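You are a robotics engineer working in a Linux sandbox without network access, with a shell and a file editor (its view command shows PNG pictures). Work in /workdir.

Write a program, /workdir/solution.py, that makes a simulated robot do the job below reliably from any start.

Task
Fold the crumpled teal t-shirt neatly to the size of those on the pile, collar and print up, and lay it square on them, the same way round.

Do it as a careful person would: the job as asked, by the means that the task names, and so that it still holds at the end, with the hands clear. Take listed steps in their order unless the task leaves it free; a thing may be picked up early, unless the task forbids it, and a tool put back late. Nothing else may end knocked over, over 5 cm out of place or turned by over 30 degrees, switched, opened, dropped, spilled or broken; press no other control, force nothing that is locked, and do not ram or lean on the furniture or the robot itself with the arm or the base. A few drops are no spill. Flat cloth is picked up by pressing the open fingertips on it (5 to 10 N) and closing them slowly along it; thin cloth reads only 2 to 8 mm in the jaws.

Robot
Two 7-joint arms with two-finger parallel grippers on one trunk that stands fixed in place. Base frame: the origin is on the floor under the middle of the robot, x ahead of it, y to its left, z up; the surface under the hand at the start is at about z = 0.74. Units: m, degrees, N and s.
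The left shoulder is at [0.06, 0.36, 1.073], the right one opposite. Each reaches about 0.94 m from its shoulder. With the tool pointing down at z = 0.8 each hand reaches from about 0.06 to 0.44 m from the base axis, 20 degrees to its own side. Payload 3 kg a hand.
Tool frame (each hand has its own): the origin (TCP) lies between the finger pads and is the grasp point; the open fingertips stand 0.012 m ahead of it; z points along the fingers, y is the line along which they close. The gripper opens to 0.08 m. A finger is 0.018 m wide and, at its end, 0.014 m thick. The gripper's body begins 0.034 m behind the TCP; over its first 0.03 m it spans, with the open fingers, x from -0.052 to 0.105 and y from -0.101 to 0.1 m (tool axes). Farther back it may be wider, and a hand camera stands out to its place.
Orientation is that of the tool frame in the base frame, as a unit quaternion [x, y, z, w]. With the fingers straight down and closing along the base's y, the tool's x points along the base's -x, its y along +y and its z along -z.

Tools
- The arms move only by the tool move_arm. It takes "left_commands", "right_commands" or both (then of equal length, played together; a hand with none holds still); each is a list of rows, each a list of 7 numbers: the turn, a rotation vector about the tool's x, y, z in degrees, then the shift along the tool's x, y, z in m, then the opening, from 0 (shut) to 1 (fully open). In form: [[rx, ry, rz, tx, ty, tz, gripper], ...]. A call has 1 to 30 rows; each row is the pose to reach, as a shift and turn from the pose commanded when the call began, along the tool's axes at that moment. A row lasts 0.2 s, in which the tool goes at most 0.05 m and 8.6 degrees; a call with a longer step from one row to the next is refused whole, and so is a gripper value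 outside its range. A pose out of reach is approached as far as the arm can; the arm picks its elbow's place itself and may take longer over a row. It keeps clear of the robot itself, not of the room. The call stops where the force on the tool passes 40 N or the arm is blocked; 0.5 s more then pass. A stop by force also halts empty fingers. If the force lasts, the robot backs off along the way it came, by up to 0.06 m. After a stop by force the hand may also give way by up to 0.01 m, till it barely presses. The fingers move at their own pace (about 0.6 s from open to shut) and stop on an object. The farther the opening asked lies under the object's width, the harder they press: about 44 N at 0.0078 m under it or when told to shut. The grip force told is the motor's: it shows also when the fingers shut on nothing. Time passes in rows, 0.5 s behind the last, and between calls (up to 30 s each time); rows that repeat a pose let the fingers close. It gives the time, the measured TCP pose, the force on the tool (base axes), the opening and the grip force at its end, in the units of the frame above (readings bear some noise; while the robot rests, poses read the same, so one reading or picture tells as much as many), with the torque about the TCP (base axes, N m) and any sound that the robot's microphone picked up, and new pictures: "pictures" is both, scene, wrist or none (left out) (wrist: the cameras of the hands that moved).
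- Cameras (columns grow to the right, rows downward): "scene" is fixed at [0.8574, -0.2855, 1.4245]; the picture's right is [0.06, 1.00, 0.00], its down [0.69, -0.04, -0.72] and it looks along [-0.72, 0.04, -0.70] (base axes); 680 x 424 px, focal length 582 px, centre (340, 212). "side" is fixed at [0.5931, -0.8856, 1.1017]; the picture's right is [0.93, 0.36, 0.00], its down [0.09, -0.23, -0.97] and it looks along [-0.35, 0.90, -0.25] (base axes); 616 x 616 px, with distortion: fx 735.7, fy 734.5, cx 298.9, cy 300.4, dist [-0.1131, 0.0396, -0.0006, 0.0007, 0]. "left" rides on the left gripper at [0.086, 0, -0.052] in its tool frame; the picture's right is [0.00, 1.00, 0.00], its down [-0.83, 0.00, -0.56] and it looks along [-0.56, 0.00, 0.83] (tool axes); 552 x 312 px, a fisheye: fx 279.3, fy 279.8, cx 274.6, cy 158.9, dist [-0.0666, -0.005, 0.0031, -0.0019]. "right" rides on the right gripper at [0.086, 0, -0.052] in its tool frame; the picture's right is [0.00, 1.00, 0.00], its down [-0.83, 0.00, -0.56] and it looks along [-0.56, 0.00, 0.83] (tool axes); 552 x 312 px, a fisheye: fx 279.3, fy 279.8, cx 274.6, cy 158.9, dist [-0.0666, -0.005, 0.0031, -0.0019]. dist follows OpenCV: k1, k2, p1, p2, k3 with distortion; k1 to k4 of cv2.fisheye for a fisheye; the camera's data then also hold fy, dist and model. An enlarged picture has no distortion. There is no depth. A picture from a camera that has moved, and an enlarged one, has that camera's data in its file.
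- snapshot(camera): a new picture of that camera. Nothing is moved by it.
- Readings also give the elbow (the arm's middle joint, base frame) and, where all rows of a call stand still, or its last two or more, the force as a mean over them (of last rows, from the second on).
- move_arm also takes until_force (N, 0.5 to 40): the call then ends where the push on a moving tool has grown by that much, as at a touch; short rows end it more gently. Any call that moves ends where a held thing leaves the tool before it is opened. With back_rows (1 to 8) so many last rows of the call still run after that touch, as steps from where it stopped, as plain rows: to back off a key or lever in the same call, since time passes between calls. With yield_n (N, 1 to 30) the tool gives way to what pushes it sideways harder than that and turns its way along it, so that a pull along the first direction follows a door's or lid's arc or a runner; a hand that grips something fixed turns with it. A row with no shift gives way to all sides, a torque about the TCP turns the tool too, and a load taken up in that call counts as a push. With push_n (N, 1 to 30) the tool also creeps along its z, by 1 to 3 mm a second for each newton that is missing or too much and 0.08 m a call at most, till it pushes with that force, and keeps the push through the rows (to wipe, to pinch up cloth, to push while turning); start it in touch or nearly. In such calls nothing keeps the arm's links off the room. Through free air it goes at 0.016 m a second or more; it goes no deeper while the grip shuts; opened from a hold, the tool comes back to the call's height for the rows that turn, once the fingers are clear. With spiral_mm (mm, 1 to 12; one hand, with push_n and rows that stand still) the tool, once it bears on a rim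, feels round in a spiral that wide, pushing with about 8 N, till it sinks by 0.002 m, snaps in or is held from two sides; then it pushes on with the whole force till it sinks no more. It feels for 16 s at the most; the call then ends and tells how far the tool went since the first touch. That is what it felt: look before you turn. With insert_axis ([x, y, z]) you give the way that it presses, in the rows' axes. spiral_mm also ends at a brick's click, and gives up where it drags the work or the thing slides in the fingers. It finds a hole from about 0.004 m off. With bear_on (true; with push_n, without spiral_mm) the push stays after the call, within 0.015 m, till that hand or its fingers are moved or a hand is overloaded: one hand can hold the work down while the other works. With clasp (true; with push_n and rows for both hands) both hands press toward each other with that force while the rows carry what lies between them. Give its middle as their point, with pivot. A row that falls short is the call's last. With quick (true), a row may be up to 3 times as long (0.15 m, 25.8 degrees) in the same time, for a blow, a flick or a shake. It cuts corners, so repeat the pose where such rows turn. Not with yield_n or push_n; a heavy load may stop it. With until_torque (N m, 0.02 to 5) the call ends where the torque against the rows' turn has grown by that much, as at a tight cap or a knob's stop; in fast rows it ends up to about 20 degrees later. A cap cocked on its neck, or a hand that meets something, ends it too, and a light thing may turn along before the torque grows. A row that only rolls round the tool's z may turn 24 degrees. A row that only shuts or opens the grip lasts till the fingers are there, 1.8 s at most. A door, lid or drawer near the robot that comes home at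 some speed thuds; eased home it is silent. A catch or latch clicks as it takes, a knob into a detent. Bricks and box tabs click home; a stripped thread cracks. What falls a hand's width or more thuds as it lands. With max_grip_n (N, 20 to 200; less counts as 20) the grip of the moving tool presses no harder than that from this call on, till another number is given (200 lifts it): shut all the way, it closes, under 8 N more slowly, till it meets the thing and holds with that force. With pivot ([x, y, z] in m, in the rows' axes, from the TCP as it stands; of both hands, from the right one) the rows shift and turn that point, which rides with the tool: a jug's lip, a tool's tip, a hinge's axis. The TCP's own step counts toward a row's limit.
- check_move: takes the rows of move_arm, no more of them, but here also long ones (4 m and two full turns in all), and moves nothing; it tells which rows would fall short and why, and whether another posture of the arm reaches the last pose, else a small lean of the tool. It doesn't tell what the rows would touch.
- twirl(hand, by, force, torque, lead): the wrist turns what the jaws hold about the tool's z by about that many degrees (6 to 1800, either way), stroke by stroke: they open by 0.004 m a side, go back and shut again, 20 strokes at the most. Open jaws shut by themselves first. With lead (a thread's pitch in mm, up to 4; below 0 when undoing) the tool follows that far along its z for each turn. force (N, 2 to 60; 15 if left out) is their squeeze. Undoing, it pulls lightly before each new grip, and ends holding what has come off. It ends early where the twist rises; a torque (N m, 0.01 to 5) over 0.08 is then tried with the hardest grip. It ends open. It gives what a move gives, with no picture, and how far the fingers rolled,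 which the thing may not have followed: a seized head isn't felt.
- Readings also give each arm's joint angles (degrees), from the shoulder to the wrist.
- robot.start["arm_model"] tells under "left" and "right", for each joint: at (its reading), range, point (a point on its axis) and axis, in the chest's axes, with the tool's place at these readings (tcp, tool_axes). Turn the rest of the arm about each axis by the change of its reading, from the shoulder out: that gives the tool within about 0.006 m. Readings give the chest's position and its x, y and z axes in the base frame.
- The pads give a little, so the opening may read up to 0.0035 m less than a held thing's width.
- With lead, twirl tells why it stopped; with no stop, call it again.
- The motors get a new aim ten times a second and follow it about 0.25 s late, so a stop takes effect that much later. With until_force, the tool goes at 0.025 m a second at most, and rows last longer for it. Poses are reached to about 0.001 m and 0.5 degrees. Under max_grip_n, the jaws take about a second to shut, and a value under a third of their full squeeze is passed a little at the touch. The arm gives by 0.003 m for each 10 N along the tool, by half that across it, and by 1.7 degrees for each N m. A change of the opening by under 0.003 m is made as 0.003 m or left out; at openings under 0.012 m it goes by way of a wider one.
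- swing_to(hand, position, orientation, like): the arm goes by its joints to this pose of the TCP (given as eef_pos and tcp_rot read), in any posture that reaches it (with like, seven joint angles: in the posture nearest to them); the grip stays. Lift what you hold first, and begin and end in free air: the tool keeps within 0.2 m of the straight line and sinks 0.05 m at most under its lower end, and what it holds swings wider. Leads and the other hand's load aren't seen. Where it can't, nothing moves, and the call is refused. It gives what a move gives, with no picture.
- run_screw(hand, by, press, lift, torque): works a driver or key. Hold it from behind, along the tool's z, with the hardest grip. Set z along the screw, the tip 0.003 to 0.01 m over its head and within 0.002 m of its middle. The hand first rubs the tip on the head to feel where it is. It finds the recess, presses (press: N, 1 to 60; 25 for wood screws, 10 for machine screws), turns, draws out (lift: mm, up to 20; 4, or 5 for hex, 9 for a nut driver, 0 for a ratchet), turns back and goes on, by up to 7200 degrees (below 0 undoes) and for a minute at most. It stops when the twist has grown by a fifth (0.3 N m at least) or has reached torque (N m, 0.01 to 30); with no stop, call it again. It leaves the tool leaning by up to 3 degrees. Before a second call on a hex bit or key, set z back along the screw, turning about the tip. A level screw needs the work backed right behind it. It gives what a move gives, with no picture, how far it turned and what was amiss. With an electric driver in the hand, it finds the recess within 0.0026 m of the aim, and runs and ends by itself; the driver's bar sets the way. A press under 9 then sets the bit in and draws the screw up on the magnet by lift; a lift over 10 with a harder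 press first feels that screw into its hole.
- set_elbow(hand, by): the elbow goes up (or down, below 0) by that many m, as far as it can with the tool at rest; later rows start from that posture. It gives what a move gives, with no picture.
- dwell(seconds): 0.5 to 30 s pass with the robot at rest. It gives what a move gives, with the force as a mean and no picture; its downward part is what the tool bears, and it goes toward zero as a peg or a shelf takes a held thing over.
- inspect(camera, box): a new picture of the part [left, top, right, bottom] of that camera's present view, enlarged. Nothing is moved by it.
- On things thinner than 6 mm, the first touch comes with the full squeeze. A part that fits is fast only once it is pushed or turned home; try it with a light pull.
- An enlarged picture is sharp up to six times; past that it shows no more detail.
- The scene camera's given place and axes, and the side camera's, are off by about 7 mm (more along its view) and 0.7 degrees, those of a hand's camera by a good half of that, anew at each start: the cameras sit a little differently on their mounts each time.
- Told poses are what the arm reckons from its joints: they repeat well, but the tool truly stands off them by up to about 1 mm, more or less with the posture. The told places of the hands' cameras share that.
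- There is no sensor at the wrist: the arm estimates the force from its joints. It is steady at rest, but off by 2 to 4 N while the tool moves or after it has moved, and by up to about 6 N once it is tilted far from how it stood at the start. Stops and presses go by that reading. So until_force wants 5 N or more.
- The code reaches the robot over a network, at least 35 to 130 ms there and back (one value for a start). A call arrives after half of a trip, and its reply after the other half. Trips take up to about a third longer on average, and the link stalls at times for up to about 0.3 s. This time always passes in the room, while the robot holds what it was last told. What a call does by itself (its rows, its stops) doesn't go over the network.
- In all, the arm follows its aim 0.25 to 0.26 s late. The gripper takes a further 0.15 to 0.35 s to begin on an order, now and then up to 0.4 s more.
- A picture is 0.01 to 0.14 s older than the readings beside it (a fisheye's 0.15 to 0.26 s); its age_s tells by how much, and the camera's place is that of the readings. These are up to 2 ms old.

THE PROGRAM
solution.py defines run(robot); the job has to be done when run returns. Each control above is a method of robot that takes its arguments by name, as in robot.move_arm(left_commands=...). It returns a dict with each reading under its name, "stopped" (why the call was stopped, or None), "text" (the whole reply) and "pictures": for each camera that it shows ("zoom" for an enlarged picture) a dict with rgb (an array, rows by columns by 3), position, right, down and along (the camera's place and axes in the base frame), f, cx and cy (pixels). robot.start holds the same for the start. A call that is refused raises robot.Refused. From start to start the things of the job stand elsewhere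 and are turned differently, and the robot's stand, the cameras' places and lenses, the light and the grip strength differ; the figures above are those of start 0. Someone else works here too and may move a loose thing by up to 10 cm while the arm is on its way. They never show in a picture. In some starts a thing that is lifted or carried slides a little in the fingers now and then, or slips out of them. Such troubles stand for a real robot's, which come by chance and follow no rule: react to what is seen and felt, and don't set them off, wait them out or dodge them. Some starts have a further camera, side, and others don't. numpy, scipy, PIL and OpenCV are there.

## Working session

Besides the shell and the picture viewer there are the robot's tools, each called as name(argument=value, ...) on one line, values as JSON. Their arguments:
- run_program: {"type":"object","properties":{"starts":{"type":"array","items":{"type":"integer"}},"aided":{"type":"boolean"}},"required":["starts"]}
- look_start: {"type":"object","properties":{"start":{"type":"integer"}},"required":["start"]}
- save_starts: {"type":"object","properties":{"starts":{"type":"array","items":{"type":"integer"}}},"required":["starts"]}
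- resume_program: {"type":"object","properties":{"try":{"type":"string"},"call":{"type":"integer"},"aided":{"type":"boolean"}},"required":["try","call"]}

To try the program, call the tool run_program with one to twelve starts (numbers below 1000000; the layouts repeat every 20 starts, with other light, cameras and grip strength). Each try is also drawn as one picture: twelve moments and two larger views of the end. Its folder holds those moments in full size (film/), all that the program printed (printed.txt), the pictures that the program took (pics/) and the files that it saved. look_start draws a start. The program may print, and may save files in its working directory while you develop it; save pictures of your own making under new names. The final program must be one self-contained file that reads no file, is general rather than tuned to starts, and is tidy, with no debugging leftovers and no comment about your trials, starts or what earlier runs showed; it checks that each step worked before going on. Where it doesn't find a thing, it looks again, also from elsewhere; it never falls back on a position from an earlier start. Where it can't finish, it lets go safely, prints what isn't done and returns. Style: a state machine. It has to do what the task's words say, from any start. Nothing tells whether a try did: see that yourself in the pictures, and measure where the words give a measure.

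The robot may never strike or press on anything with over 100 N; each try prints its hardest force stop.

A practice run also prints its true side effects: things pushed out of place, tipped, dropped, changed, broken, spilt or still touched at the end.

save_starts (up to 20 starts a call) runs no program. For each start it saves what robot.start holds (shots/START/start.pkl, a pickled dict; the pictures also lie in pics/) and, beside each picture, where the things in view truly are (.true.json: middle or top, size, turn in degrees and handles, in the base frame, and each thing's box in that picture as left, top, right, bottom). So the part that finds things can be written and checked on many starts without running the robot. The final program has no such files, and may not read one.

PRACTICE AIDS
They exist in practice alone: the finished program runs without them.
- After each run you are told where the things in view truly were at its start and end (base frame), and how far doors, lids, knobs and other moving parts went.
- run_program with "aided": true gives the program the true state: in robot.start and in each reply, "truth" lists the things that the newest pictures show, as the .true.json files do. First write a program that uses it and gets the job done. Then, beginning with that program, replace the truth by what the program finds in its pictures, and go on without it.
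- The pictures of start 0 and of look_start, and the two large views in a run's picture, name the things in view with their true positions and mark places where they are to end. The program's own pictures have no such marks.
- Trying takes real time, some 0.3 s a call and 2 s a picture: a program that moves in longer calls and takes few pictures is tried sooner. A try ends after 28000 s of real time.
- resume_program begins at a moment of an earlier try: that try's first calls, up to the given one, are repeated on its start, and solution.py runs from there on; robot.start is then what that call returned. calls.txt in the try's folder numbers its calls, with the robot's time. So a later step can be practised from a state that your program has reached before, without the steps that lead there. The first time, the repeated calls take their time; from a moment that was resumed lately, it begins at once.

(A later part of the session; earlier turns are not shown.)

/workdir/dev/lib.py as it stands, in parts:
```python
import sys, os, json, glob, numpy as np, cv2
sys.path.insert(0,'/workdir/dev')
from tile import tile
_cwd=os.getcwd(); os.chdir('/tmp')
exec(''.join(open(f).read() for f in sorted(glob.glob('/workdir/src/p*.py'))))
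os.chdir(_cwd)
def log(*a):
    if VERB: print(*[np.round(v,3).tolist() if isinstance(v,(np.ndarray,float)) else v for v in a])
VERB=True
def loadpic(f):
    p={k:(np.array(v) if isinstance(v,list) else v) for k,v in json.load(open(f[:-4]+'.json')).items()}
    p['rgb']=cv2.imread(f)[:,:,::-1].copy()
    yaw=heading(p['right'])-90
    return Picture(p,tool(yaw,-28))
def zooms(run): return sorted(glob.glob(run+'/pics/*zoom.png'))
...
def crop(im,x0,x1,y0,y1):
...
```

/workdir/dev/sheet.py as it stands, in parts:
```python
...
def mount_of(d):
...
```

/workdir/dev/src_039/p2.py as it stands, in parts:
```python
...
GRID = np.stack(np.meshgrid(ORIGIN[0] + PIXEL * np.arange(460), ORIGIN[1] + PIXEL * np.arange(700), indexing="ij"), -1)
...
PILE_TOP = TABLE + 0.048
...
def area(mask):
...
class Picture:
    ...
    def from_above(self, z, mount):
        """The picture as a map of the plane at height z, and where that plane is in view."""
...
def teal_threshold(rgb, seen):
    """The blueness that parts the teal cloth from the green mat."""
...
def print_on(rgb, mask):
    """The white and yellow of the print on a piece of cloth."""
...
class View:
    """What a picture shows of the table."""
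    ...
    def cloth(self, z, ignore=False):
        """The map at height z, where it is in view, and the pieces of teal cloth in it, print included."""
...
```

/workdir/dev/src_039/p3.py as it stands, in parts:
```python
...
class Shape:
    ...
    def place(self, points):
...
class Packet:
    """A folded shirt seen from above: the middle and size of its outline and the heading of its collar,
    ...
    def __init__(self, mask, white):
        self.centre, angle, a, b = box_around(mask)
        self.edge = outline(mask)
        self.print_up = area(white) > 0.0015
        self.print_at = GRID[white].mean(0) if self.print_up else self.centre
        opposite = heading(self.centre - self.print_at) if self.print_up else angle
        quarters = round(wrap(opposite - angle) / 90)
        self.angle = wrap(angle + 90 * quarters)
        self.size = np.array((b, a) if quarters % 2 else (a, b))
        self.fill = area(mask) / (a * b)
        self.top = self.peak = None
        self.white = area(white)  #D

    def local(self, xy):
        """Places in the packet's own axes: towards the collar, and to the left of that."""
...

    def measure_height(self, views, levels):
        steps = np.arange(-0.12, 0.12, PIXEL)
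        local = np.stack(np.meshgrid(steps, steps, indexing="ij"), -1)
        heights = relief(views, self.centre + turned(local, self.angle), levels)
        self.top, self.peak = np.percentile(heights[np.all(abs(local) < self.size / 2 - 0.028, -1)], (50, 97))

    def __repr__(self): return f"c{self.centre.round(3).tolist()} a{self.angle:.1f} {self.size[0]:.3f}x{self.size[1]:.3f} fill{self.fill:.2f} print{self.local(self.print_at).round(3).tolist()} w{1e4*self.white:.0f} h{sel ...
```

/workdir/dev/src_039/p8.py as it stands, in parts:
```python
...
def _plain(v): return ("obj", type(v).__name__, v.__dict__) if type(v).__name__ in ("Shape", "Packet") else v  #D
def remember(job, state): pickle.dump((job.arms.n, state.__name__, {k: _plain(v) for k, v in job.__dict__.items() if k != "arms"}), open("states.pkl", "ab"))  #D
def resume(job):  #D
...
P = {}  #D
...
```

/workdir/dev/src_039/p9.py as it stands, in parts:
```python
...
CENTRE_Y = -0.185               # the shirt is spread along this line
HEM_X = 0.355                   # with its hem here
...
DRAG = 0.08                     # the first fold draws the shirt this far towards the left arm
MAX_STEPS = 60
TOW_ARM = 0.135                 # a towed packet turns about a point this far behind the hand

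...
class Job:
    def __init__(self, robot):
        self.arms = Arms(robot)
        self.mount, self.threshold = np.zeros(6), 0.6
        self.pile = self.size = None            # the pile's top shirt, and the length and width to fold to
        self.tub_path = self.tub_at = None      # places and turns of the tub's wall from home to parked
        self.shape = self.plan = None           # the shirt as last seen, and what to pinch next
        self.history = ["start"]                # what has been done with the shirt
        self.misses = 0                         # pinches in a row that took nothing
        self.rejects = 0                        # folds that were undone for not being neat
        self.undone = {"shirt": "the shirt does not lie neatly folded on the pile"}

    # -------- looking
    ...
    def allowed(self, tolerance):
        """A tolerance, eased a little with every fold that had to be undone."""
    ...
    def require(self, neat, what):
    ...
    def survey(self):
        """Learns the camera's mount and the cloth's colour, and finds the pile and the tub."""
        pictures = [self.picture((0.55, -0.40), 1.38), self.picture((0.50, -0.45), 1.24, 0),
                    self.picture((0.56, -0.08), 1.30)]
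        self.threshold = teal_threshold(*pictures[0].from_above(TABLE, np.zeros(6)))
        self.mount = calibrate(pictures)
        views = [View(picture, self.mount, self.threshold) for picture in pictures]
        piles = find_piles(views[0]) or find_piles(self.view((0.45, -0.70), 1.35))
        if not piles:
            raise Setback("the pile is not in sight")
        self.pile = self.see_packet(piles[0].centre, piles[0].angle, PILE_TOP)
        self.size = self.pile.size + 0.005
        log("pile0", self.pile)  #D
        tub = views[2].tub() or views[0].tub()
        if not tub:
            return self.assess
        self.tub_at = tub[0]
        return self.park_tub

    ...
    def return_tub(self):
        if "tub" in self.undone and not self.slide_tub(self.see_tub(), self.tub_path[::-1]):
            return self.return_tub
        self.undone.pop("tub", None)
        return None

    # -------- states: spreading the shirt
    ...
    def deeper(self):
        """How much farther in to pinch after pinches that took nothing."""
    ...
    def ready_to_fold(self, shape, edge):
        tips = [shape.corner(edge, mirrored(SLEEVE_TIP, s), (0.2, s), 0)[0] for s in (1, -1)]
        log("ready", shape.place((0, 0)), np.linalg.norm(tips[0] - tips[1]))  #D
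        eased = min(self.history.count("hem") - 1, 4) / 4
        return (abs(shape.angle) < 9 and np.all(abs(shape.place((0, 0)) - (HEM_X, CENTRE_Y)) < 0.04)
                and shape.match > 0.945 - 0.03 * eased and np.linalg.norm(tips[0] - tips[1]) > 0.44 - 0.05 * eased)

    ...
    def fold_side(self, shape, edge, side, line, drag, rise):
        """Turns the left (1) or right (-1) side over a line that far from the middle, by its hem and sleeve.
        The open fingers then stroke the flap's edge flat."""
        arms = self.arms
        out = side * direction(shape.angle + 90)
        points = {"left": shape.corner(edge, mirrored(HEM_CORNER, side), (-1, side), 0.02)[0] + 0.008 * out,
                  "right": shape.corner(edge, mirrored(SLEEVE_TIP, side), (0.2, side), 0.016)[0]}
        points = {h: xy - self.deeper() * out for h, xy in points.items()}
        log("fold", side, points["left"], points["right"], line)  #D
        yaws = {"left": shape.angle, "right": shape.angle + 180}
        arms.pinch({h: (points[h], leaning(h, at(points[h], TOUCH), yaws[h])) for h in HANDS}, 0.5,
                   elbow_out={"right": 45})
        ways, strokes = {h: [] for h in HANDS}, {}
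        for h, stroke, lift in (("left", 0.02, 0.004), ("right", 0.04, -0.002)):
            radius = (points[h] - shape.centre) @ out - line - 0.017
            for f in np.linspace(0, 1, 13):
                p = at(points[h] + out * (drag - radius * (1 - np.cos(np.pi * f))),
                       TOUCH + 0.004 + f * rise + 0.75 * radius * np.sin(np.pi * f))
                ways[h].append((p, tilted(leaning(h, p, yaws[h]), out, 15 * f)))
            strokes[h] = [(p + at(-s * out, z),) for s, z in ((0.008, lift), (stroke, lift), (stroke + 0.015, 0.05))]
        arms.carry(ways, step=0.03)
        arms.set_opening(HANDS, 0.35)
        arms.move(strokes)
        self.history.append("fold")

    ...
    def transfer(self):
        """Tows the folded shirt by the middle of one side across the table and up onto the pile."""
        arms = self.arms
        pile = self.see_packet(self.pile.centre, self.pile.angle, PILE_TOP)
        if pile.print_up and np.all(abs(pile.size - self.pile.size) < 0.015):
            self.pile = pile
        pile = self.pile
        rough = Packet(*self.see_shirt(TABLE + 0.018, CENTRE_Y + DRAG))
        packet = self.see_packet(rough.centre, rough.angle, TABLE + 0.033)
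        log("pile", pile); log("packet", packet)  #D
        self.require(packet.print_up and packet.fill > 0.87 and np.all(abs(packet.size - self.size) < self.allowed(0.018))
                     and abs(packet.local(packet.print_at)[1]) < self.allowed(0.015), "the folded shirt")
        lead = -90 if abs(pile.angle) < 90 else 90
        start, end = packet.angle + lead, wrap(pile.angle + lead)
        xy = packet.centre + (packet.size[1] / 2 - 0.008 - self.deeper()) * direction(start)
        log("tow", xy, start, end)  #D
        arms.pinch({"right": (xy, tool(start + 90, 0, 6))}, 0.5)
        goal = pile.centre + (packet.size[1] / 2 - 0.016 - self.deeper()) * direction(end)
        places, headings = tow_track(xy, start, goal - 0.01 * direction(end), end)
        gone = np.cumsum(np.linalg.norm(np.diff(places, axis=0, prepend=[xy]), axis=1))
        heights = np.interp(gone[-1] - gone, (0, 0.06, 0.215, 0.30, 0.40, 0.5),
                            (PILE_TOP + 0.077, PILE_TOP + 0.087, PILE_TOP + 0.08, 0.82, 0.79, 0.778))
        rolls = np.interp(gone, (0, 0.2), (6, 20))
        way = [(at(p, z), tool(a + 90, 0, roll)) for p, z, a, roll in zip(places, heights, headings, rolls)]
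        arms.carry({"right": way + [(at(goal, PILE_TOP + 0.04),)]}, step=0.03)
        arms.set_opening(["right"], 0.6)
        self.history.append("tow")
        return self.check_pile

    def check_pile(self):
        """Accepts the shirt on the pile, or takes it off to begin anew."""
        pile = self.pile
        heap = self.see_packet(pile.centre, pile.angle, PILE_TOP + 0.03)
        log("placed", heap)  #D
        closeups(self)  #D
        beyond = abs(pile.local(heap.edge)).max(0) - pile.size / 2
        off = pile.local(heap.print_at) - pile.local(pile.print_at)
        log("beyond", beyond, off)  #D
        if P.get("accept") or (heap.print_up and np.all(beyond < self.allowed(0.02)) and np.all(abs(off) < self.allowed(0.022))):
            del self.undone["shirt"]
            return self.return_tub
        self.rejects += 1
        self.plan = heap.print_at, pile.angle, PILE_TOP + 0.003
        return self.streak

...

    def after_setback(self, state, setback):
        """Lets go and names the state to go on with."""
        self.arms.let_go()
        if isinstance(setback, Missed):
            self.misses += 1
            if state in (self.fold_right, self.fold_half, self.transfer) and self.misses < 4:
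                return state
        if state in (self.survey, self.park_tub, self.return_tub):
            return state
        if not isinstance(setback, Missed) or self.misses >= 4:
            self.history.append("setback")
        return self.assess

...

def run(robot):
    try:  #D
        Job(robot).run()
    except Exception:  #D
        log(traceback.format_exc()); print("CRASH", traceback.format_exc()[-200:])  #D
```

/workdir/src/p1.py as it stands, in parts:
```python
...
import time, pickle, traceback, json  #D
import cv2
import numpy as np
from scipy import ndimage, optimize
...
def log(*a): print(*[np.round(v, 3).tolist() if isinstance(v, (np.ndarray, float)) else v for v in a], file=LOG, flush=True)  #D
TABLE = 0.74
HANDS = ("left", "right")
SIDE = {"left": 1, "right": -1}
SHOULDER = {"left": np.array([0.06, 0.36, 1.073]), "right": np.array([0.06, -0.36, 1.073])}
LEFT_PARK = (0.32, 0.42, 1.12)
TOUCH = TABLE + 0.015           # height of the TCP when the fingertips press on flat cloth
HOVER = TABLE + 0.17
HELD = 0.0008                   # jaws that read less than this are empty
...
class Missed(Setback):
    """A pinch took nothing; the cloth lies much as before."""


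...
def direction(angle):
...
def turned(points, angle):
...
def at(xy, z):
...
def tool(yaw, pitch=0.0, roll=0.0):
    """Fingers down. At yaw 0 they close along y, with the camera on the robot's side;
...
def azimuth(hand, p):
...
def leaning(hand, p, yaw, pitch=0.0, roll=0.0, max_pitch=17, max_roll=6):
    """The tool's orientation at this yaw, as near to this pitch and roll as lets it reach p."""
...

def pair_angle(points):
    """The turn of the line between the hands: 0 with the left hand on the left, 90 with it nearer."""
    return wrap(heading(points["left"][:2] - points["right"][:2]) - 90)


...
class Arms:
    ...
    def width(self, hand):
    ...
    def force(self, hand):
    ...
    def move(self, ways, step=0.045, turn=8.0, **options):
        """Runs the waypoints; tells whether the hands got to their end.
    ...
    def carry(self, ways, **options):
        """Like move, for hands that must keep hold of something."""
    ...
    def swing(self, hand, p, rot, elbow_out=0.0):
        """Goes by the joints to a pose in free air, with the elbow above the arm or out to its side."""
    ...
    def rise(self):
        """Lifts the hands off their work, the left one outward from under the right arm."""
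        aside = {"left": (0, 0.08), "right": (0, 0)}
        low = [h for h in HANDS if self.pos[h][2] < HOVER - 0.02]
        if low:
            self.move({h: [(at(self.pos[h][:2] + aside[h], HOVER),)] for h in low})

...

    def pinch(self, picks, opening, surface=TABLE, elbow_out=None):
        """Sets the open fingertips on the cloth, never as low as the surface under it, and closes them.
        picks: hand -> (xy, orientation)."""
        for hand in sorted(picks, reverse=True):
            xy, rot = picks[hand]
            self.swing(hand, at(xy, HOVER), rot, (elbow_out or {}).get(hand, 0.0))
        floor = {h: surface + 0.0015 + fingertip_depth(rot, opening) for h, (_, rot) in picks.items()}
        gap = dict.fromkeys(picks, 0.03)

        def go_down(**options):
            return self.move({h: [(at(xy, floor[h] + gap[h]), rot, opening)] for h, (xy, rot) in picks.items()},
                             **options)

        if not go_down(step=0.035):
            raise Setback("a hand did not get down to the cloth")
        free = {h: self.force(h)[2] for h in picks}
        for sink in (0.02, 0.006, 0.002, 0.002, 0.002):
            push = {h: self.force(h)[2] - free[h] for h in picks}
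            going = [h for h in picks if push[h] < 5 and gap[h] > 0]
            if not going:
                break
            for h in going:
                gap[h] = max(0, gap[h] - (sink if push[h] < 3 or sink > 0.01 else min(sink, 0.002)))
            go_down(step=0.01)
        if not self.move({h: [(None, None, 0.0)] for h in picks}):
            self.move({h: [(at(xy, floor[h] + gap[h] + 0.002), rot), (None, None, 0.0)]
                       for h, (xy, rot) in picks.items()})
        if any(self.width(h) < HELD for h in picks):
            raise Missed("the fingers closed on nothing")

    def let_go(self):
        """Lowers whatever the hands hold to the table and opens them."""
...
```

View /workdir/runs/040_start8/film.png

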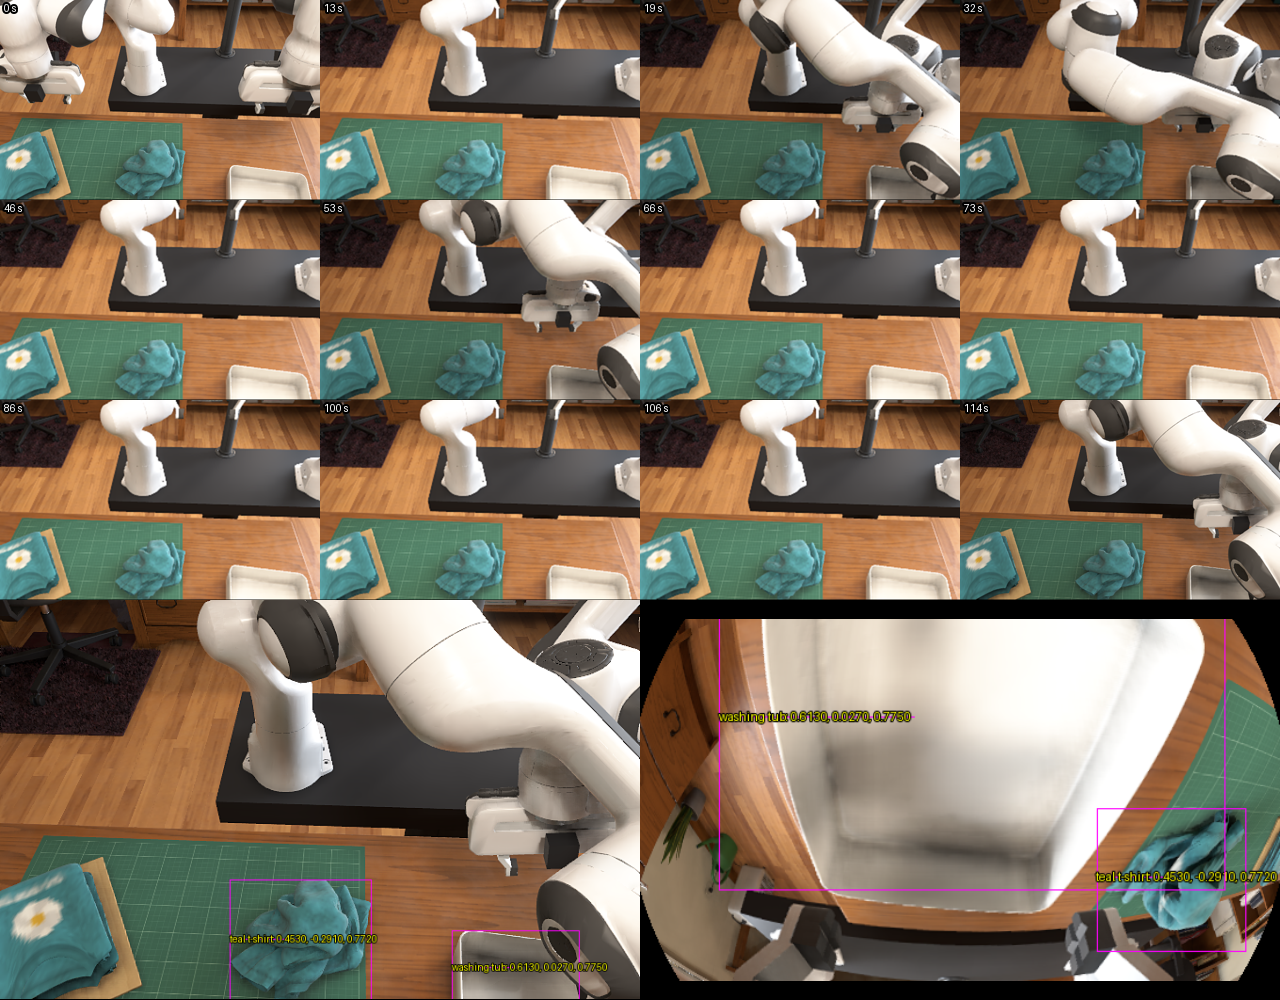

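```bash
cd /workdir; python3 - <<'EOF'
def edit(p,*pairs):
    s=open(p).read()
    for a,b in pairs:
        assert s.count(a)==1,(p,s.count(a),a)
        s=s.replace(a,b)
    open(p,'w').write(s)
edit('src/p1.py',
('''LEFT_PARK = (0.32, 0.42, 1.12)
''','''LEFT_PARK = (0.32, 0.42, 1.12)
ASIDE = {"left": np.array([0, 0.10]), "right": np.zeros(2)}     # where swings begin and end, from a hand's work
'''),
('''def pair_angle(points):''','''def elbow_room(hand, xy, other):
    """How far out an elbow has to be for the forearm to pass the other hand on its way to xy."""
    behind, beside = turned(np.subtract(xy, other), -azimuth(hand, xy))
    return np.interp(SIDE[hand] * beside, (0.07, 0.22), (78, 0)) if behind > 0.1 else 0.0


def pair_angle(points):'''),
('''        """Lifts the hands off their work, the left one outward from under the right arm."""
        aside = {"left": (0, 0.08), "right": (0, 0)}
        low = [h for h in HANDS if self.pos[h][2] < HOVER - 0.02]
        if low:
            self.move({h: [(at(self.pos[h][:2] + aside[h], HOVER),)] for h in low})''',
'''        """Lifts the hands off their work and away from each other."""
        busy = [h for h in HANDS if self.pos[h][2] < HOVER - 0.02 or h == "left" and self.pos[h][1] < 0.1]
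        if busy:
            self.move({h: [(at(self.pos[h][:2] + ASIDE[h], max(HOVER, self.pos[h][2])),)] for h in busy})'''),
('''    def pinch(self, picks, opening, surface=TABLE, elbow_out=None):
        """Sets the open fingertips on the cloth, never as low as the surface under it, and closes them.
        picks: hand -> (xy, orientation)."""
        for hand in sorted(picks, reverse=True):
            xy, rot = picks[hand]
            self.swing(hand, at(xy, HOVER), rot, (elbow_out or {}).get(hand, 0.0))
''','''    def pinch(self, picks, opening, surface=TABLE, press=5, least=HELD):
        """Presses the open fingertips on the cloth, never as low as the surface under it, and closes them.
        picks: hand -> (xy, orientation)."""
        for hand in sorted(picks, reverse=True):
            xy, rot = picks[hand]
            self.swing(hand, at(xy + ASIDE[hand], HOVER), rot, max(elbow_room(hand, xy, p) for p, _ in picks.values()))
'''),
('''        for sink in (0.02, 0.006, 0.002, 0.002, 0.002):
            push = {h: self.force(h)[2] - free[h] for h in picks}
            going = [h for h in picks if push[h] < 5 and gap[h] > 0]''','''        for sink in (0.02, 0.006, 0.002, 0.002, 0.002, 0.002):
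            push = {h: self.force(h)[2] - free[h] for h in picks}
            going = [h for h in picks if push[h] < press and gap[h] > 0]'''),
('''(sink if push[h] < 3 or sink > 0.01 else min(sink, 0.002))''','''(sink if push[h] < press - 2 or sink > 0.01 else min(sink, 0.002))'''),
('''        if any(self.width(h) < HELD for h in picks):
            raise Missed("the fingers closed on nothing")''','''        if any(self.width(h) < least for h in picks):
            raise Missed("the fingers took too little")'''),
('''    """A pinch took nothing; the cloth lies much as before."""''','''    """A pinch took nothing or too little; the cloth lies much as before."""'''),
)
edit('src/p3.py',
('''        self.top = self.peak = None
''','''        self.top = self.peak = None
        self.bulge = max(self.bulge_of_side(side) for side in (1, -1))
'''),
('''    def measure_height(''','''    def bulge_of_side(self, side):
        """How far anything sticks out of the straight line of a long side."""
        along, out = (self.local(self.edge) * (1, side)).T
        stations = np.linspace(-0.38, 0.3, 25) * self.size[0]
        profile = np.array([out[abs(along - s) < 0.004].max(initial=0) for s in stations])
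        lines = np.linspace(-0.08, 0.08, 9)[:, None] * stations
        return np.min(np.max(profile - lines, 1) - np.percentile(profile - lines, 20, axis=1))

    def measure_height('''),
('''w{1e4*self.white:.0f} h''','''b{1e3*self.bulge:.0f} h'''),
('''        self.white = area(white)  #D
''',''),
)
edit('src/p9.py',
('MAX_STEPS = 60\n','MAX_STEPS, MAX_STALLS = 170, 12\n'),
('''        self.misses = 0                         # pinches in a row that took nothing
''','''        self.misses = 0                         # pinches in a row that took nothing
        self.stalls = 0                         # setbacks since a step last worked
        self.after_recovery = None
'''),
('self.size = self.pile.size + 0.005','self.size = self.pile.size + (0.012, 0.003)      # towing leaves the shirt a little shorter'),
('''        eased = min(self.history.count("hem") - 1, 4) / 4
        return (abs(shape.angle) < 9 and np.all(abs(shape.place((0, 0)) - (HEM_X, CENTRE_Y)) < 0.04)
                and shape.match > 0.945 - 0.03 * eased and np.linalg.norm(tips[0] - tips[1]) > 0.44 - 0.05 * eased)''',
'''        lays = len(list(takewhile(lambda step: step in ("hem", "shoulders"), self.history[:-5:-1])))
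        return (lays > 0 and abs(shape.angle) < 7 and np.all(abs(shape.place((0, 0)) - (HEM_X, CENTRE_Y)) < 0.03)
                and shape.match > 0.955 - 0.014 * lays and np.linalg.norm(tips[0] - tips[1]) > 0.46 - 0.027 * lays)'''),
(''' for h in HANDS}, 0.5,
                   elbow_out={"right": 45})''',''' for h in HANDS}, 0.5)'''),
('''        self.require(packet.print_up and packet.fill > 0.87 and np.all(abs(packet.size - self.size) < self.allowed(0.018))
                     and abs(packet.local(packet.print_at)[1]) < self.allowed(0.015), "the folded shirt")''',
'''        self.require(packet.print_up and packet.fill > 0.88 and packet.bulge < self.allowed(0.009)
                     and np.all(abs(packet.size - self.size) < self.allowed(0.015))
                     and abs(packet.local(packet.print_at)[1]) < self.allowed(0.015), "the folded shirt")'''),
('''tool(start + 90, 0, 6))}, 0.5)
        goal = pile.centre + (packet.size[1] / 2 - 0.016 - self.deeper()) * direction(end)''',
'''tool(start + 90, 0, 6))}, 0.5, press=9, least=ALL_LAYERS)
        goal = pile.centre + (packet.size[1] / 2 - 0.012 - self.deeper()) * direction(end)'''),
('''        way = [(at(p, z), tool(a + 90, 0, roll)) for p, z, a, roll in zip(places, heights, headings, rolls)]
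        arms.carry({"right": way + [(at(goal, PILE_TOP + 0.04),)]}, step=0.03)''',
'''        poses = [*zip(np.c_[places, heights], headings, rolls), (at(goal, PILE_TOP + 0.04), end, rolls[-1])]
        arms.carry({"right": [(p, leaning("right", p, a + 90, roll=roll, max_roll=20)) for p, a, roll in poses]},
                   step=0.03)'''),
('''TOW_ARM = 0.135 ''','''ALL_LAYERS = 0.0036             # jaws that read less than this don't hold both halves of the folded shirt
TOW_ARM = 0.135 '''),
('''np.all(beyond < self.allowed(0.02)) and np.all(abs(off) < self.allowed(0.022))):''',
 '''np.all(beyond < self.allowed(0.019)) and heap.bulge < self.allowed(0.011)
                               and np.all(abs(off - (0.012, 0)) < self.allowed(0.016))):'''),
)
s=open('src/p9.py').read()
a=s.index('    def after_setback('); b=s.index('def run(robot):')
s=s[:a]+'''    def recover(self):
        self.arms.let_go()
        return self.after_recovery

    def note_setback(self, state, setback):
        """Chooses the state to go on with once the hands have let go."""
        self.stalls += 1
        self.misses += isinstance(setback, Missed)
        again = isinstance(setback, Missed) and self.misses < 4
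        if state in (self.survey, self.park_tub, self.return_tub):
            self.after_recovery = state
        elif again and state in (self.fold_right, self.fold_half, self.transfer):
            self.after_recovery = state
        elif state != self.recover:
            self.after_recovery = self.assess
            if not again:
                self.history.append("setback")

    def run_from(self, state, steps):
        """Runs states till one names no next, or till there is no more headway. Tells whether it came to an end."""
        self.stalls = 0
        for _ in range(steps):
            log("==", state.__name__); remember(self, state)  #D
            if STOP(self, state.__name__): raise SystemExit  #D
            done = len(self.history)
            try:
                state = state()
                if len(self.history) > done:
                    self.misses = self.stalls = 0
            except Setback as setback:
                log("SETBACK", str(setback))  #D
                self.note_setback(state, setback)
                state = self.recover
                if P.get('halt'): raise SystemExit  #D
            if state is None or self.stalls > MAX_STALLS:
                break
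        return state is None

    def run(self):
        self.survey = resume(self) or self.survey  #D
        if not self.run_from(self.survey, MAX_STEPS):
            self.after_recovery = self.return_tub
            self.run_from(self.recover, MAX_STALLS)
        print("Not done: " + "; ".join(self.undone.values()) + "." if self.undone else "Done.")


'''+s[b:]
s=s.replace('''    except Exception:  #D
''','''    except SystemExit: pass  #D
    except Exception:  #D
''')
s=s.replace('''        self.undone.pop("tub", None)
        return None''','''        self.undone.pop("tub", None)
        self.arms.rise()
        return None''')
s=s.replace('''        self.survey = resume(self) or self.survey  #D
        if not self.run_from(self.survey, MAX_STEPS):''','''        if not self.run_from(resume(self) or self.survey, MAX_STEPS):''')
open('src/p9.py','w').write(s)
edit('src/p1.py',('import cv2\n','from itertools import takewhile\n\nimport cv2\n'))
edit('src/p8.py',('if k != "arms"}','if k not in ("arms", "after_recovery")}'))
EOF
cd dev; cat > pk.py <<'EOF'
# pk.py runs: re-measure packets and heaps offline
from lib import *
import lib; lib.VERB=False
from sheet import mount_of
import re
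for n in sys.argv[1].split(','):
  for d in sorted(glob.glob(f'/workdir/runs/{int(n):03d}_*'),key=lambda d:int(d.split('start')[1])):
    m=mount_of(d); s=d.split('start')[1]; Z=zooms(d); k=-1; thr=teal_threshold(*loadpic(Z[0]).from_above(TABLE,np.zeros(6))); o=[]
    for l in open(d+'/log.txt'):
        if '] inspect' in l: k+=1
        if l.startswith(('packet ','placed ','pile0 ')):
            c=np.array(eval(re.search(r'c(\[.*?\])',l)[1])); z={'pac':TABLE+0.033,'pla':PILE_TOP+0.03,'pil':PILE_TOP}[l[:3]]
            M=[];W=[]
            for f in Z[k-1:k+1]:
                rgb,_,p=View(loadpic(f),m,thr).cloth(z-0.01); M.append(min(p,key=lambda q:np.linalg.norm(GRID[q].mean(0)-c))); W.append(print_on(rgb,M[-1]))
            p=Packet(M[0]&M[1],W[0]|W[1]); o.append(f"{l[:6]} {1e3*p.bulge_of_side(1):.0f},{1e3*p.bulge_of_side(-1):.0f}")
    print(n,s,' | '.join(o))
EOF
python3 pk.py 39; python3 - <<'EOF'
from lib import *
for h,xy,o in (('right',(0.668,0.039),(0.401,-0.058)),('right',(0.651,-0.331),(0.361,-0.242)),('left',(0.651,0.009),(0.397,0.017)),('left',(0.589,0),(0.426,-0.168)),('right',(0.738,-0.195),(0.748,-0.046)),('left',(0.748,-0.046),(0.738,-0.195)),('left',(0.401,-0.058),(0.668,0.039))): print(h,round(elbow_room(h,xy,o)),end='; ')
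EOF
```

```text
39 0 pile0  2,2 | packet 15,3 | packet 1,2 | placed 2,2
39 1 pile0  2,1 | packet 2,2 | packet 3,4 | packet 2,4
39 2 pile0  2,2 | packet 3,2 | placed 4,2
39 3 pile0  1,1 | packet 2,3 | placed 2,5
39 4 pile0  2,2 | packet 2,4 | placed 36,13
39 5 pile0  2,1 | packet 2,4 | placed 3,3
39 6 pile0  0,2 | packet 2,2 | placed 3,5
39 7 pile0  2,2 | packet 2,2
39 8 pile0  2,1
39 9 pile0  2,2 | packet 4,2 | placed 1,3
39 15 pile0  1,1 | packet 11,2 | placed 16,3
39 19 pile0  2,2 | packet 15,2
right 78; right 61; left 51; left 0; right 0; left 0; left 0; 
```

```bash
cd /workdir/dev; python3 mk.py -- 'STOP=lambda j,n: j.arms.n>650'; python3 -c "import ast;ast.parse(open('/workdir/solution.py').read())"
```

```text
(no output)
```

run_program(starts=[10,11,12,13,14,16,17,18,21,27,28,39], aided=true)

```text
start 10: the program ran to its end; ended at 484 s after 253 calls; force stops 0; side effects: none; picture: runs/041_start10/film.png
truly, at the start (base frame, m): teal t-shirt middle [0.447, -0.359, 0.772], its own corners (two of the hem, then the upper outer ends) [[0.526, -0.354, 0.741], [0.454, -0.363, 0.741], [0.398, -0.261, 0.741], [0.502, -0.436, 0.741]], the middle of its top edge [0.363, -0.337, 0.745], 20% lying open; washing tub middle [0.579, 0.005, 0.775], turned 4.0 degrees; folded t-shirt middle [0.466, -0.768, 0.777], turned -75.0 degrees; folded t-shirt middle [0.475, -0.755, 0.756], turned -78.0 degrees; pile board middle [0.47, -0.762, 0.743], turned -76.0 degrees
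truly, at the end (base frame, m): teal t-shirt middle [0.448, -0.767, 0.803], its own corners (two of the hem, then the upper outer ends) [[0.51, -0.718, 0.797], [0.524, -0.794, 0.798], [0.454, -0.843, 0.807], [0.455, -0.708, 0.796]], the middle of its top edge [0.535, -0.733, 0.79], 26% lying open; washing tub middle [0.582, 0.005, 0.775], turned 4.0 degrees
Done.

start 11: the program ran to its end; ended at 480 s after 237 calls; force stops 0; side effects: none; picture: runs/041_start11/film.png
truly, at the start (base frame, m): teal t-shirt middle [0.447, -0.309, 0.772], its own corners (two of the hem, then the upper outer ends) [[0.526, -0.305, 0.741], [0.454, -0.314, 0.741], [0.398, -0.211, 0.741], [0.502, -0.386, 0.741]], the middle of its top edge [0.363, -0.287, 0.745], 20% lying open; washing tub middle [0.674, 0.038, 0.775], turned 4.0 degrees; folded t-shirt middle [0.501, -0.735, 0.777], turned -88.0 degrees; folded t-shirt middle [0.511, -0.73, 0.756], turned -90.0 degrees; pile board middle [0.506, -0.731, 0.743], turned -89.0 degrees
truly, at the end (base frame, m): teal t-shirt middle [0.486, -0.736, 0.802], its own corners (two of the hem, then the upper outer ends) [[0.555, -0.707, 0.795], [0.541, -0.778, 0.8], [0.517, -0.722, 0.792], [0.471, -0.64, 0.794]], the middle of its top edge [0.603, -0.723, 0.789], 29% lying open; washing tub middle [0.682, 0.037, 0.775], turned 3.0 degrees
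Done.

start 12: the program ran to its end; ended at 1231 s after 655 calls; force stops 0; side effects: none; picture: runs/041_start12/film.png
truly, at the start (base frame, m): teal t-shirt middle [0.503, -0.391, 0.772], its own corners (two of the hem, then the upper outer ends) [[0.424, -0.395, 0.741], [0.496, -0.386, 0.741], [0.553, -0.489, 0.741], [0.448, -0.314, 0.741]], the middle of its top edge [0.587, -0.413, 0.745], 20% lying open; washing tub middle [0.651, -0.058, 0.775], turned -6.0 degrees
truly, at the end (base frame, m): teal t-shirt middle [0.513, -0.164, 0.753], its own corners (two of the hem, then the upper outer ends) [[0.621, -0.434, 0.742], [0.491, -0.235, 0.741], [0.47, 0.072, 0.747], [0.432, -0.19, 0.741]], the middle of its top edge [0.454, -0.016, 0.767], 38% lying open; washing tub middle [0.88, -0.625, 0.775], turned -90.0 degrees; folded t-shirt middle [0.454, -0.824, 0.756], turned -86.0 degrees; pile board middle [0.447, -0.828, 0.743], turned -84.0 degrees

start 13: the program ran to its end; ended at 421 s after 217 calls; force stops 0; side effects: none; picture: runs/041_start13/film.png
truly, at the start (base frame, m): teal t-shirt middle [0.453, -0.391, 0.772], its own corners (two of the hem, then the upper outer ends) [[0.374, -0.395, 0.741], [0.446, -0.386, 0.741], [0.503, -0.489, 0.741], [0.398, -0.314, 0.741]], the middle of its top edge [0.537, -0.413, 0.745], 20% lying open; washing tub middle [0.668, -0.054, 0.775], turned 8.0 degrees
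truly, at the end (base frame, m): teal t-shirt middle [0.464, -0.831, 0.803], its own corners (two of the hem, then the upper outer ends) [[0.49, -0.804, 0.801], [0.536, -0.868, 0.797], [0.483, -0.782, 0.815], [0.48, -0.772, 0.806]], the middle of its top edge [0.574, -0.807, 0.789], 27% lying open; washing tub middle [0.669, -0.052, 0.775], turned 8.0 degrees
Done.

start 14: the program ran to its end; ended at 1244 s after 655 calls; force stops 0; side effects: none; picture: runs/041_start14/film.png
truly, at the start (base frame, m): teal t-shirt middle [0.453, -0.391, 0.772], its own corners (two of the hem, then the upper outer ends) [[0.374, -0.395, 0.741], [0.446, -0.386, 0.741], [0.503, -0.489, 0.741], [0.398, -0.314, 0.741]], the middle of its top edge [0.537, -0.413, 0.745], 20% lying open; washing tub middle [0.622, -0.07, 0.775], turned -12.0 degrees
truly, at the end (base frame, m): teal t-shirt middle [0.639, -0.164, 0.748], its own corners (two of the hem, then the upper outer ends) [[0.704, -0.449, 0.747], [0.512, -0.228, 0.756], [0.708, 0.078, 0.749], [0.49, -0.229, 0.741]], the middle of its top edge [0.626, -0.011, 0.742], 43% lying open

start 16: the program ran to its end; ended at 1277 s after 661 calls; force stops 0; side effects: none; picture: runs/041_start16/film.png
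truly, at the start (base frame, m): teal t-shirt middle [0.453, -0.291, 0.772], its own corners (two of the hem, then the upper outer ends) [[0.374, -0.295, 0.741], [0.446, -0.286, 0.741], [0.503, -0.389, 0.741], [0.398, -0.214, 0.741]], the middle of its top edge [0.537, -0.313, 0.745], 20% lying open; folded t-shirt middle [0.465, -0.71, 0.777], turned -86.0 degrees; folded t-shirt middle [0.477, -0.703, 0.756], turned -89.0 degrees; washing tub middle [0.591, 0.04, 0.775], turned 10.0 degrees; pile board middle [0.47, -0.705, 0.743], turned -87.0 degrees
truly, at the end (base frame, m): teal t-shirt middle [0.54, -0.173, 0.746], its own corners (two of the hem, then the upper outer ends) [[0.371, -0.342, 0.742], [0.352, -0.063, 0.741], [0.616, 0.002, 0.741], [0.622, -0.372, 0.745]], the middle of its top edge [0.731, -0.157, 0.744], 84% lying open; folded t-shirt middle [0.477, -0.703, 0.756], turned -89.0 degrees; pile board middle [0.47, -0.705, 0.743], turned -87.0 degrees; folded t-shirt middle [0.465, -0.71, 0.777], turned -86.0 degrees

start 17: the program ran to its end; ended at 1294 s after 657 calls; force stops 0; side effects: none; picture: runs/041_start17/film.png
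truly, at the start (base frame, m): teal t-shirt middle [0.447, -0.359, 0.772], its own corners (two of the hem, then the upper outer ends) [[0.526, -0.354, 0.741], [0.454, -0.363, 0.741], [0.398, -0.261, 0.741], [0.502, -0.436, 0.741]], the middle of its top edge [0.363, -0.337, 0.745], 20% lying open; washing tub middle [0.65, -0.012, 0.775], turned 6.0 degrees; folded t-shirt middle [0.458, -0.773, 0.777], turned -83.0 degrees; folded t-shirt middle [0.47, -0.764, 0.756], turned -85.0 degrees; pile board middle [0.463, -0.768, 0.743], turned -84.0 degrees
truly, at the end (base frame, m): teal t-shirt middle [0.524, -0.169, 0.75], its own corners (two of the hem, then the upper outer ends) [[0.36, -0.005, 0.748], [0.649, 0.008, 0.759], [0.727, -0.318, 0.745], [0.395, -0.166, 0.741]], the middle of its top edge [0.542, -0.268, 0.742], 67% lying open

start 18: the program ran to its end; ended at 1242 s after 649 calls; force stops 0; side effects: none; picture: runs/041_start18/film.png
truly, at the start (base frame, m): teal t-shirt middle [0.453, -0.341, 0.772], its own corners (two of the hem, then the upper outer ends) [[0.374, -0.345, 0.741], [0.446, -0.336, 0.741], [0.503, -0.439, 0.741], [0.398, -0.264, 0.741]], the middle of its top edge [0.537, -0.363, 0.745], 20% lying open; washing tub middle [0.634, -0.004, 0.775], turned 10.0 degrees; folded t-shirt middle [0.461, -0.748, 0.777], turned -93.0 degrees; folded t-shirt middle [0.471, -0.748, 0.756], turned -95.0 degrees; pile board middle [0.466, -0.744, 0.743], turned -94.0 degrees
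truly, at the end (base frame, m): teal t-shirt middle [0.451, -0.754, 0.804], its own corners (two of the hem, then the upper outer ends) [[0.536, -0.731, 0.802], [0.517, -0.776, 0.81], [0.495, -0.714, 0.806], [0.465, -0.776, 0.797]], the middle of its top edge [0.524, -0.753, 0.789], 24% lying open; washing tub middle [0.636, -0.005, 0.775], turned 10.0 degrees
Done.

start 21: the program ran to its end; ended at 1248 s after 654 calls; force stops 0; side effects: none; picture: runs/041_start21/film.png
truly, at the start (base frame, m): teal t-shirt middle [0.447, -0.359, 0.772], its own corners (two of the hem, then the upper outer ends) [[0.526, -0.354, 0.741], [0.454, -0.363, 0.741], [0.398, -0.261, 0.741], [0.502, -0.436, 0.741]], the middle of its top edge [0.363, -0.337, 0.745], 20% lying open; washing tub middle [0.61, -0.013, 0.775], turned -6.0 degrees; folded t-shirt middle [0.416, -0.768, 0.777], turned -86.0 degrees; folded t-shirt middle [0.428, -0.761, 0.756], turned -88.0 degrees; pile board middle [0.421, -0.763, 0.743], turned -87.0 degrees
truly, at the end (base frame, m): teal t-shirt middle [0.632, -0.159, 0.75], its own corners (two of the hem, then the upper outer ends) [[0.7, -0.442, 0.746], [0.526, -0.234, 0.742], [0.686, 0.053, 0.758], [0.468, -0.201, 0.747]], the middle of its top edge [0.628, 0.0, 0.752], 46% lying open

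start 27: the program ran to its end; ended at 873 s after 430 calls; force stops 0; side effects: none; picture: runs/041_start27/film.png
truly, at the start (base frame, m): teal t-shirt middle [0.497, -0.309, 0.772], its own corners (two of the hem, then the upper outer ends) [[0.576, -0.304, 0.741], [0.504, -0.313, 0.741], [0.448, -0.211, 0.741], [0.552, -0.386, 0.741]], the middle of its top edge [0.413, -0.287, 0.745], 20% lying open; washing tub middle [0.652, 0.052, 0.775], turned -9.0 degrees; folded t-shirt middle [0.518, -0.696, 0.777], turned -80.0 degrees; folded t-shirt middle [0.529, -0.685, 0.756], turned -83.0 degrees; pile board middle [0.523, -0.691, 0.743], turned -82.0 degrees
truly, at the end (base frame, m): teal t-shirt middle [0.514, -0.688, 0.803], its own corners (two of the hem, then the upper outer ends) [[0.574, -0.643, 0.796], [0.58, -0.733, 0.797], [0.523, -0.753, 0.802], [0.512, -0.629, 0.804]], the middle of its top edge [0.611, -0.692, 0.79], 27% lying open; washing tub middle [0.656, 0.054, 0.775], turned -10.0 degrees
Done.

start 28: the program ran to its end; ended at 1122 s after 564 calls; force stops 0; side effects: none; picture: runs/041_start28/film.png
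truly, at the start (base frame, m): teal t-shirt middle [0.453, -0.291, 0.772], its own corners (two of the hem, then the upper outer ends) [[0.374, -0.295, 0.741], [0.446, -0.286, 0.741], [0.503, -0.389, 0.741], [0.398, -0.214, 0.741]], the middle of its top edge [0.537, -0.313, 0.745], 20% lying open; washing tub middle [0.613, 0.027, 0.775], turned -6.0 degrees; folded t-shirt middle [0.477, -0.704, 0.777], turned -58.0 degrees; folded t-shirt middle [0.483, -0.699, 0.756], turned -61.0 degrees
truly, at the end (base frame, m): teal t-shirt middle [0.461, -0.703, 0.804], its own corners (two of the hem, then the upper outer ends) [[0.512, -0.628, 0.803], [0.541, -0.705, 0.806], [0.488, -0.749, 0.807], [0.432, -0.653, 0.796]], the middle of its top edge [0.533, -0.664, 0.789], 25% lying open; washing tub middle [0.618, 0.028, 0.775], turned -6.0 degrees
Done.

start 39: the program ran to its end; ended at 1296 s after 654 calls; force stops 0; side effects: none; picture: runs/041_start39/film.png
truly, at the start (base frame, m): teal t-shirt middle [0.503, -0.441, 0.772], its own corners (two of the hem, then the upper outer ends) [[0.424, -0.445, 0.741], [0.496, -0.436, 0.741], [0.553, -0.539, 0.741], [0.448, -0.364, 0.741]], the middle of its top edge [0.587, -0.463, 0.745], 20% lying open; washing tub middle [0.672, -0.119, 0.775], turned 9.0 degrees
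truly, at the end (base frame, m): teal t-shirt middle [0.551, -0.087, 0.756], its own corners (two of the hem, then the upper outer ends) [[0.475, -0.099, 0.747], [0.475, -0.035, 0.749], [0.516, -0.051, 0.751], [0.542, -0.165, 0.757]], the middle of its top edge [0.454, -0.094, 0.742], 26% lying open
```

```bash
cd /workdir/dev; python3 summ.py 41; python3 fin.py 41 250 8 pt
```

```text
10: streak@33 streak@47 tips shoulders swap hem hem fold_left@155 fold_right@166 fold_half@182 transfer@199 check_pile@227 return_tub@240 return_tub@249
11: streak@33 tips shoulders hem hem shoulders fold_left@141 fold_right@152 fold_half@168 transfer@185 check_pile@213 return_tub@223 return_tub@233
12: streak@43 tips shoulders swap hem hem fold_left@151 fold_right@162 fold_half@178 transfer@195 !the folded shirt is not neat@212 recover@212 streak@216 streak@229 tips streak@261 tips streak@293 tips streak@325 tips streak@357 tips streak@389 tips streak@421 tips streak@453 tips streak@485 tips streak@517 tips streak@549 tips streak@581 tips streak@613 tips streak@645
13: streak@33 tips shoulders swap hem fold_left@121 fold_right@132 fold_half@148 transfer@165 check_pile@193 return_tub@203 return_tub@213
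14: streak@33 tips shoulders swap hem hem fold_left@141 fold_right@152 fold_half@168 transfer@185 check_pile@213 streak@223 streak@239 tips streak@271 tips streak@303 tips streak@335 tips streak@367 tips streak@399 tips streak@431 tips streak@463 tips streak@495 tips streak@527 tips streak@559 tips streak@591 tips streak@623 tips streak@655
16: streak@33 tips shoulders swap hem fold_left@121 fold_right@132 fold_half@148 transfer@165 !the fingers took too little@189 recover@189 transfer@190 !the fingers took too little@213 recover@213 transfer@214 !the folded shirt is not neat@230 recover@230 streak@234 streak@246 tips shoulders swap hem hem fold_left@354 fold_right@365 fold_half@381 transfer@398 check_pile@426 streak@439 streak@452 tips shoulders hem hem shoulders fold_left@560 fold_right@571 fold_half@587 !the strip is not neat@592 recover@592 streak@596 tips shoulders hem
17: streak@33 tips shoulders streak@83 tips shoulders streak@133 tips shoulders swap hem fold_left@221 fold_right@232 fold_half@248 transfer@265 check_pile@293 streak@306 streak@321 streak@334 streak@347 tips streak@379 tips shoulders swap hem fold_left@467 fold_right@478 fold_half@494 transfer@511 check_pile@539 streak@552 streak@567 streak@580 streak@594 tips shoulders swap
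18: streak@33 tips shoulders swap hem fold_left@121 fold_right@132 fold_half@148 transfer@165 check_pile@193 streak@206 streak@219 tips streak@251 tips streak@283 tips streak@315 tips streak@347 tips streak@379 tips streak@411 tips streak@443 tips shoulders hem hem shoulders fold_left@551 fold_right@562 fold_half@578 transfer@595 check_pile@623 return_tub@636 return_tub@645
21: streak@33 tips shoulders hem hem fold_left@123 fold_right@136 fold_half@152 transfer@169 !the folded shirt is not neat@186 recover@186 streak@190 streak@202 tips streak@236 tips streak@268 tips streak@300 tips streak@332 tips streak@364 tips streak@396 tips streak@428 tips streak@460 tips streak@492 tips streak@524 tips streak@558 tips streak@590 tips streak@622 tips streak@654
27: streak@33 tips hem hem fold_left@105 fold_right@116 fold_half@132 transfer@149 !the folded shirt is not neat@166 recover@166 streak@170 streak@184 tips streak@216 tips shoulders swap hem <(right hand): the arm was blocked (arm near t> hem fold_left@324 fold_right@335 fold_half@351 transfer@368 check_pile@396 return_tub@406 return_tub@416 return_tub@426
28: streak@43 tips hem swap hem hem shoulders fold_left@171 fold_right@182 fold_half@198 transfer@215 check_pile@243 streak@256 streak@268 streak@282 streak@296 streak@310 streak@324 streak@338 tips hem swap hem hem shoulders fold_left@466 fold_right@477 fold_half@493 transfer@510 check_pile@538 return_tub@551 return_tub@560
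39: streak@43 tips hem swap hem hem shoulders fold_left@171 fold_right@182 fold_half@198 transfer@215 check_pile@243 streak@253 streak@268 streak@282 tips hem hem shoulders shoulders streak@390 tips shoulders hem fold_left@460 fold_right@471 fold_half@487 <(right hand): the held thing left the tool; t> <(right hand): the held thing left the tool; t> <(right hand): the held thing left the tool; t> !it slipped out of the fingers@502 recover@502 streak@508 streak@522 tips shoulders swap hem fold_left@610 fold_right@621 fold_half@637 transfer@654
41/10 c[0.537, -0.091] a-179.2 0.222x0.184 fill0.90 print[-0.031, 0.003] b4 h0.769,0.781 
   before mid[-13, 5] neck[104, 10] hem[[59, 29], [61, -40]] corners[[103, -64], [97, 90], [-112, 96], [-108, -86]] top0.785 
   after  mid[-13, 5] neck[80, 14] hem[[60, 35], [53, -42]] corners[[-115, 90], [-99, -93], [58, -84], [89, 105]] top0.835 pile [4, -1] [4, -4]
41/11 c[0.543, -0.122] a-174.0 0.233x0.190 fill0.88 print[-0.021, 0.007] b5 h0.765,0.777 
   before mid[-14, -3] neck[107, 1] hem[[57, 17], [37, -45]] corners[[93, -95], [103, 72], [-107, 95], [-116, -101]] top0.779 
   after  mid[-9, -2] neck[108, 6] hem[[61, 24], [44, -46]] corners[[-111, 88], [-81, -105], [95, -90], [102, 85]] top0.835 pile [6, -1] [6, -3]
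41 12 not placed
41/13 c[0.526, -0.115] a167.3 0.218x0.185 fill0.91 print[-0.032, 0.006] b3 h0.765,0.779 
   before mid[-14, 4] neck[99, 9] hem[[15, 19], [51, -51]] corners[[90, 93], [-104, 94], [-107, -90], [103, -75]] top0.781 
   after  mid[-12, 5] neck[100, 6] hem[[18, 26], [51, -46]] corners[[-107, 93], [-91, -92], [86, -84], [83, 102]] top0.834 pile [3, -1] [4, -8]
41/14 c[0.541, -0.091] a-173.1 0.228x0.172 fill0.92 print[-0.028, -0.002] b6 h0.759,0.765 
   before mid[-12, -2] neck[111, -12] hem[[71, 12], [53, -52]] corners[[94, -96], [106, 84], [-109, 88], [-113, -87]] top0.779 
   after  mid[-11, 59] neck[84, 4] hem[[26, 187], [74, 91]] corners[[-123, 89], [54, -91], [94, 125], [-37, 225]] top0.835 pile [1, -2] [1, -2]
41/16 c[0.541, -0.089] a-174.7 0.222x0.185 fill0.92 print[-0.023, 0.004] b2 h0.767,0.775 
   before mid[-8, -3] neck[110, -3] hem[[59, 11], [59, -47]] corners[[96, -95], [108, 76], [-102, 100], [-107, -94]] top0.784 
   after  mid[-16, 61] neck[86, 29] hem[[3, 178], [89, 98]] corners[[-138, 94], [18, -91], [98, 112], [-53, 222]] top0.827 pile [2, -2] [2, -2]
41/17 c[0.546, -0.094] a-178.2 0.219x0.181 fill0.90 print[-0.033, 0.009] b2 h0.769,0.787 
   before mid[-8, 4] neck[99, 19] hem[[69, 27], [72, -43]] corners[[108, -68], [93, 92], [-110, 91], [-97, -93]] top0.79 
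   after  mid[-13, 60] neck[92, 42] hem[[12, 180], [78, 91]] corners[[-134, 80], [20, -81], [106, 116], [-38, 218]] top0.824 pile [2, 1] [2, 1]
41/18 c[0.535, -0.108] a-177.6 0.215x0.185 fill0.91 print[-0.026, -0.002] b4 h0.767,0.775 
   before mid[-8, 0] neck[97, -1] hem[[72, 20], [56, -16]] corners[[103, -92], [99, 87], [-102, 93], [-105, -95]] top0.78 
   after  mid[-6, -1] neck[67, 2] hem[[78, 24], [61, -22]] corners[[-102, 89], [-93, -100], [50, -96], [105, 80]] top0.838 pile [4, 5] [4, -2]
41 21 not placed
41/27 c[0.537, -0.098] a178.8 0.224x0.192 fill0.90 print[-0.037, -0.001] b3 h0.765,0.775 
   before mid[-13, 2] neck[105, -11] hem[[54, 28], [43, -51]] corners[[102, 75], [-100, 102], [-111, -83], [96, -82]] top0.779 
   after  mid[-1, 7] neck[94, -15] hem[[67, 40], [56, -49]] corners[[-85, 111], [-98, -76], [83, -88], [120, 76]] top0.833 pile [2, -1] [2, -6]
41/28 c[0.531, -0.115] a176.0 0.222x0.178 fill0.91 print[-0.03, 0.003] b3 h0.769,0.781 
   before mid[-16, 4] neck[100, -2] hem[[64, 30], [60, -37]] corners[[100, 79], [-112, 92], [-114, -89], [101, -74]] top0.784 
   after  mid[-11, 8] neck[71, 3] hem[[72, 45], [57, -36]] corners[[-106, 94], [-91, -90], [71, -81], [103, 86]] top0.838 pile [3, -2] [2, -2]
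41/39 c[0.548, -0.107] a-175.8 0.222x0.182 fill0.92 print[-0.034, -0.0] b3 h0.769,0.783 
   before mid[-14, 3] neck[101, 5] hem[[68, 21], [68, -24]] corners[[98, -81], [91, 85], [-109, 94], [-108, -90]] top0.788 
   after  mid[-16, 54] neck[88, 16] hem[[18, 177], [82, 105]] corners[[-134, 83], [61, -97], [102, 130], [-45, 218]] top0.831 pile [2, -2] [2, -2]
```

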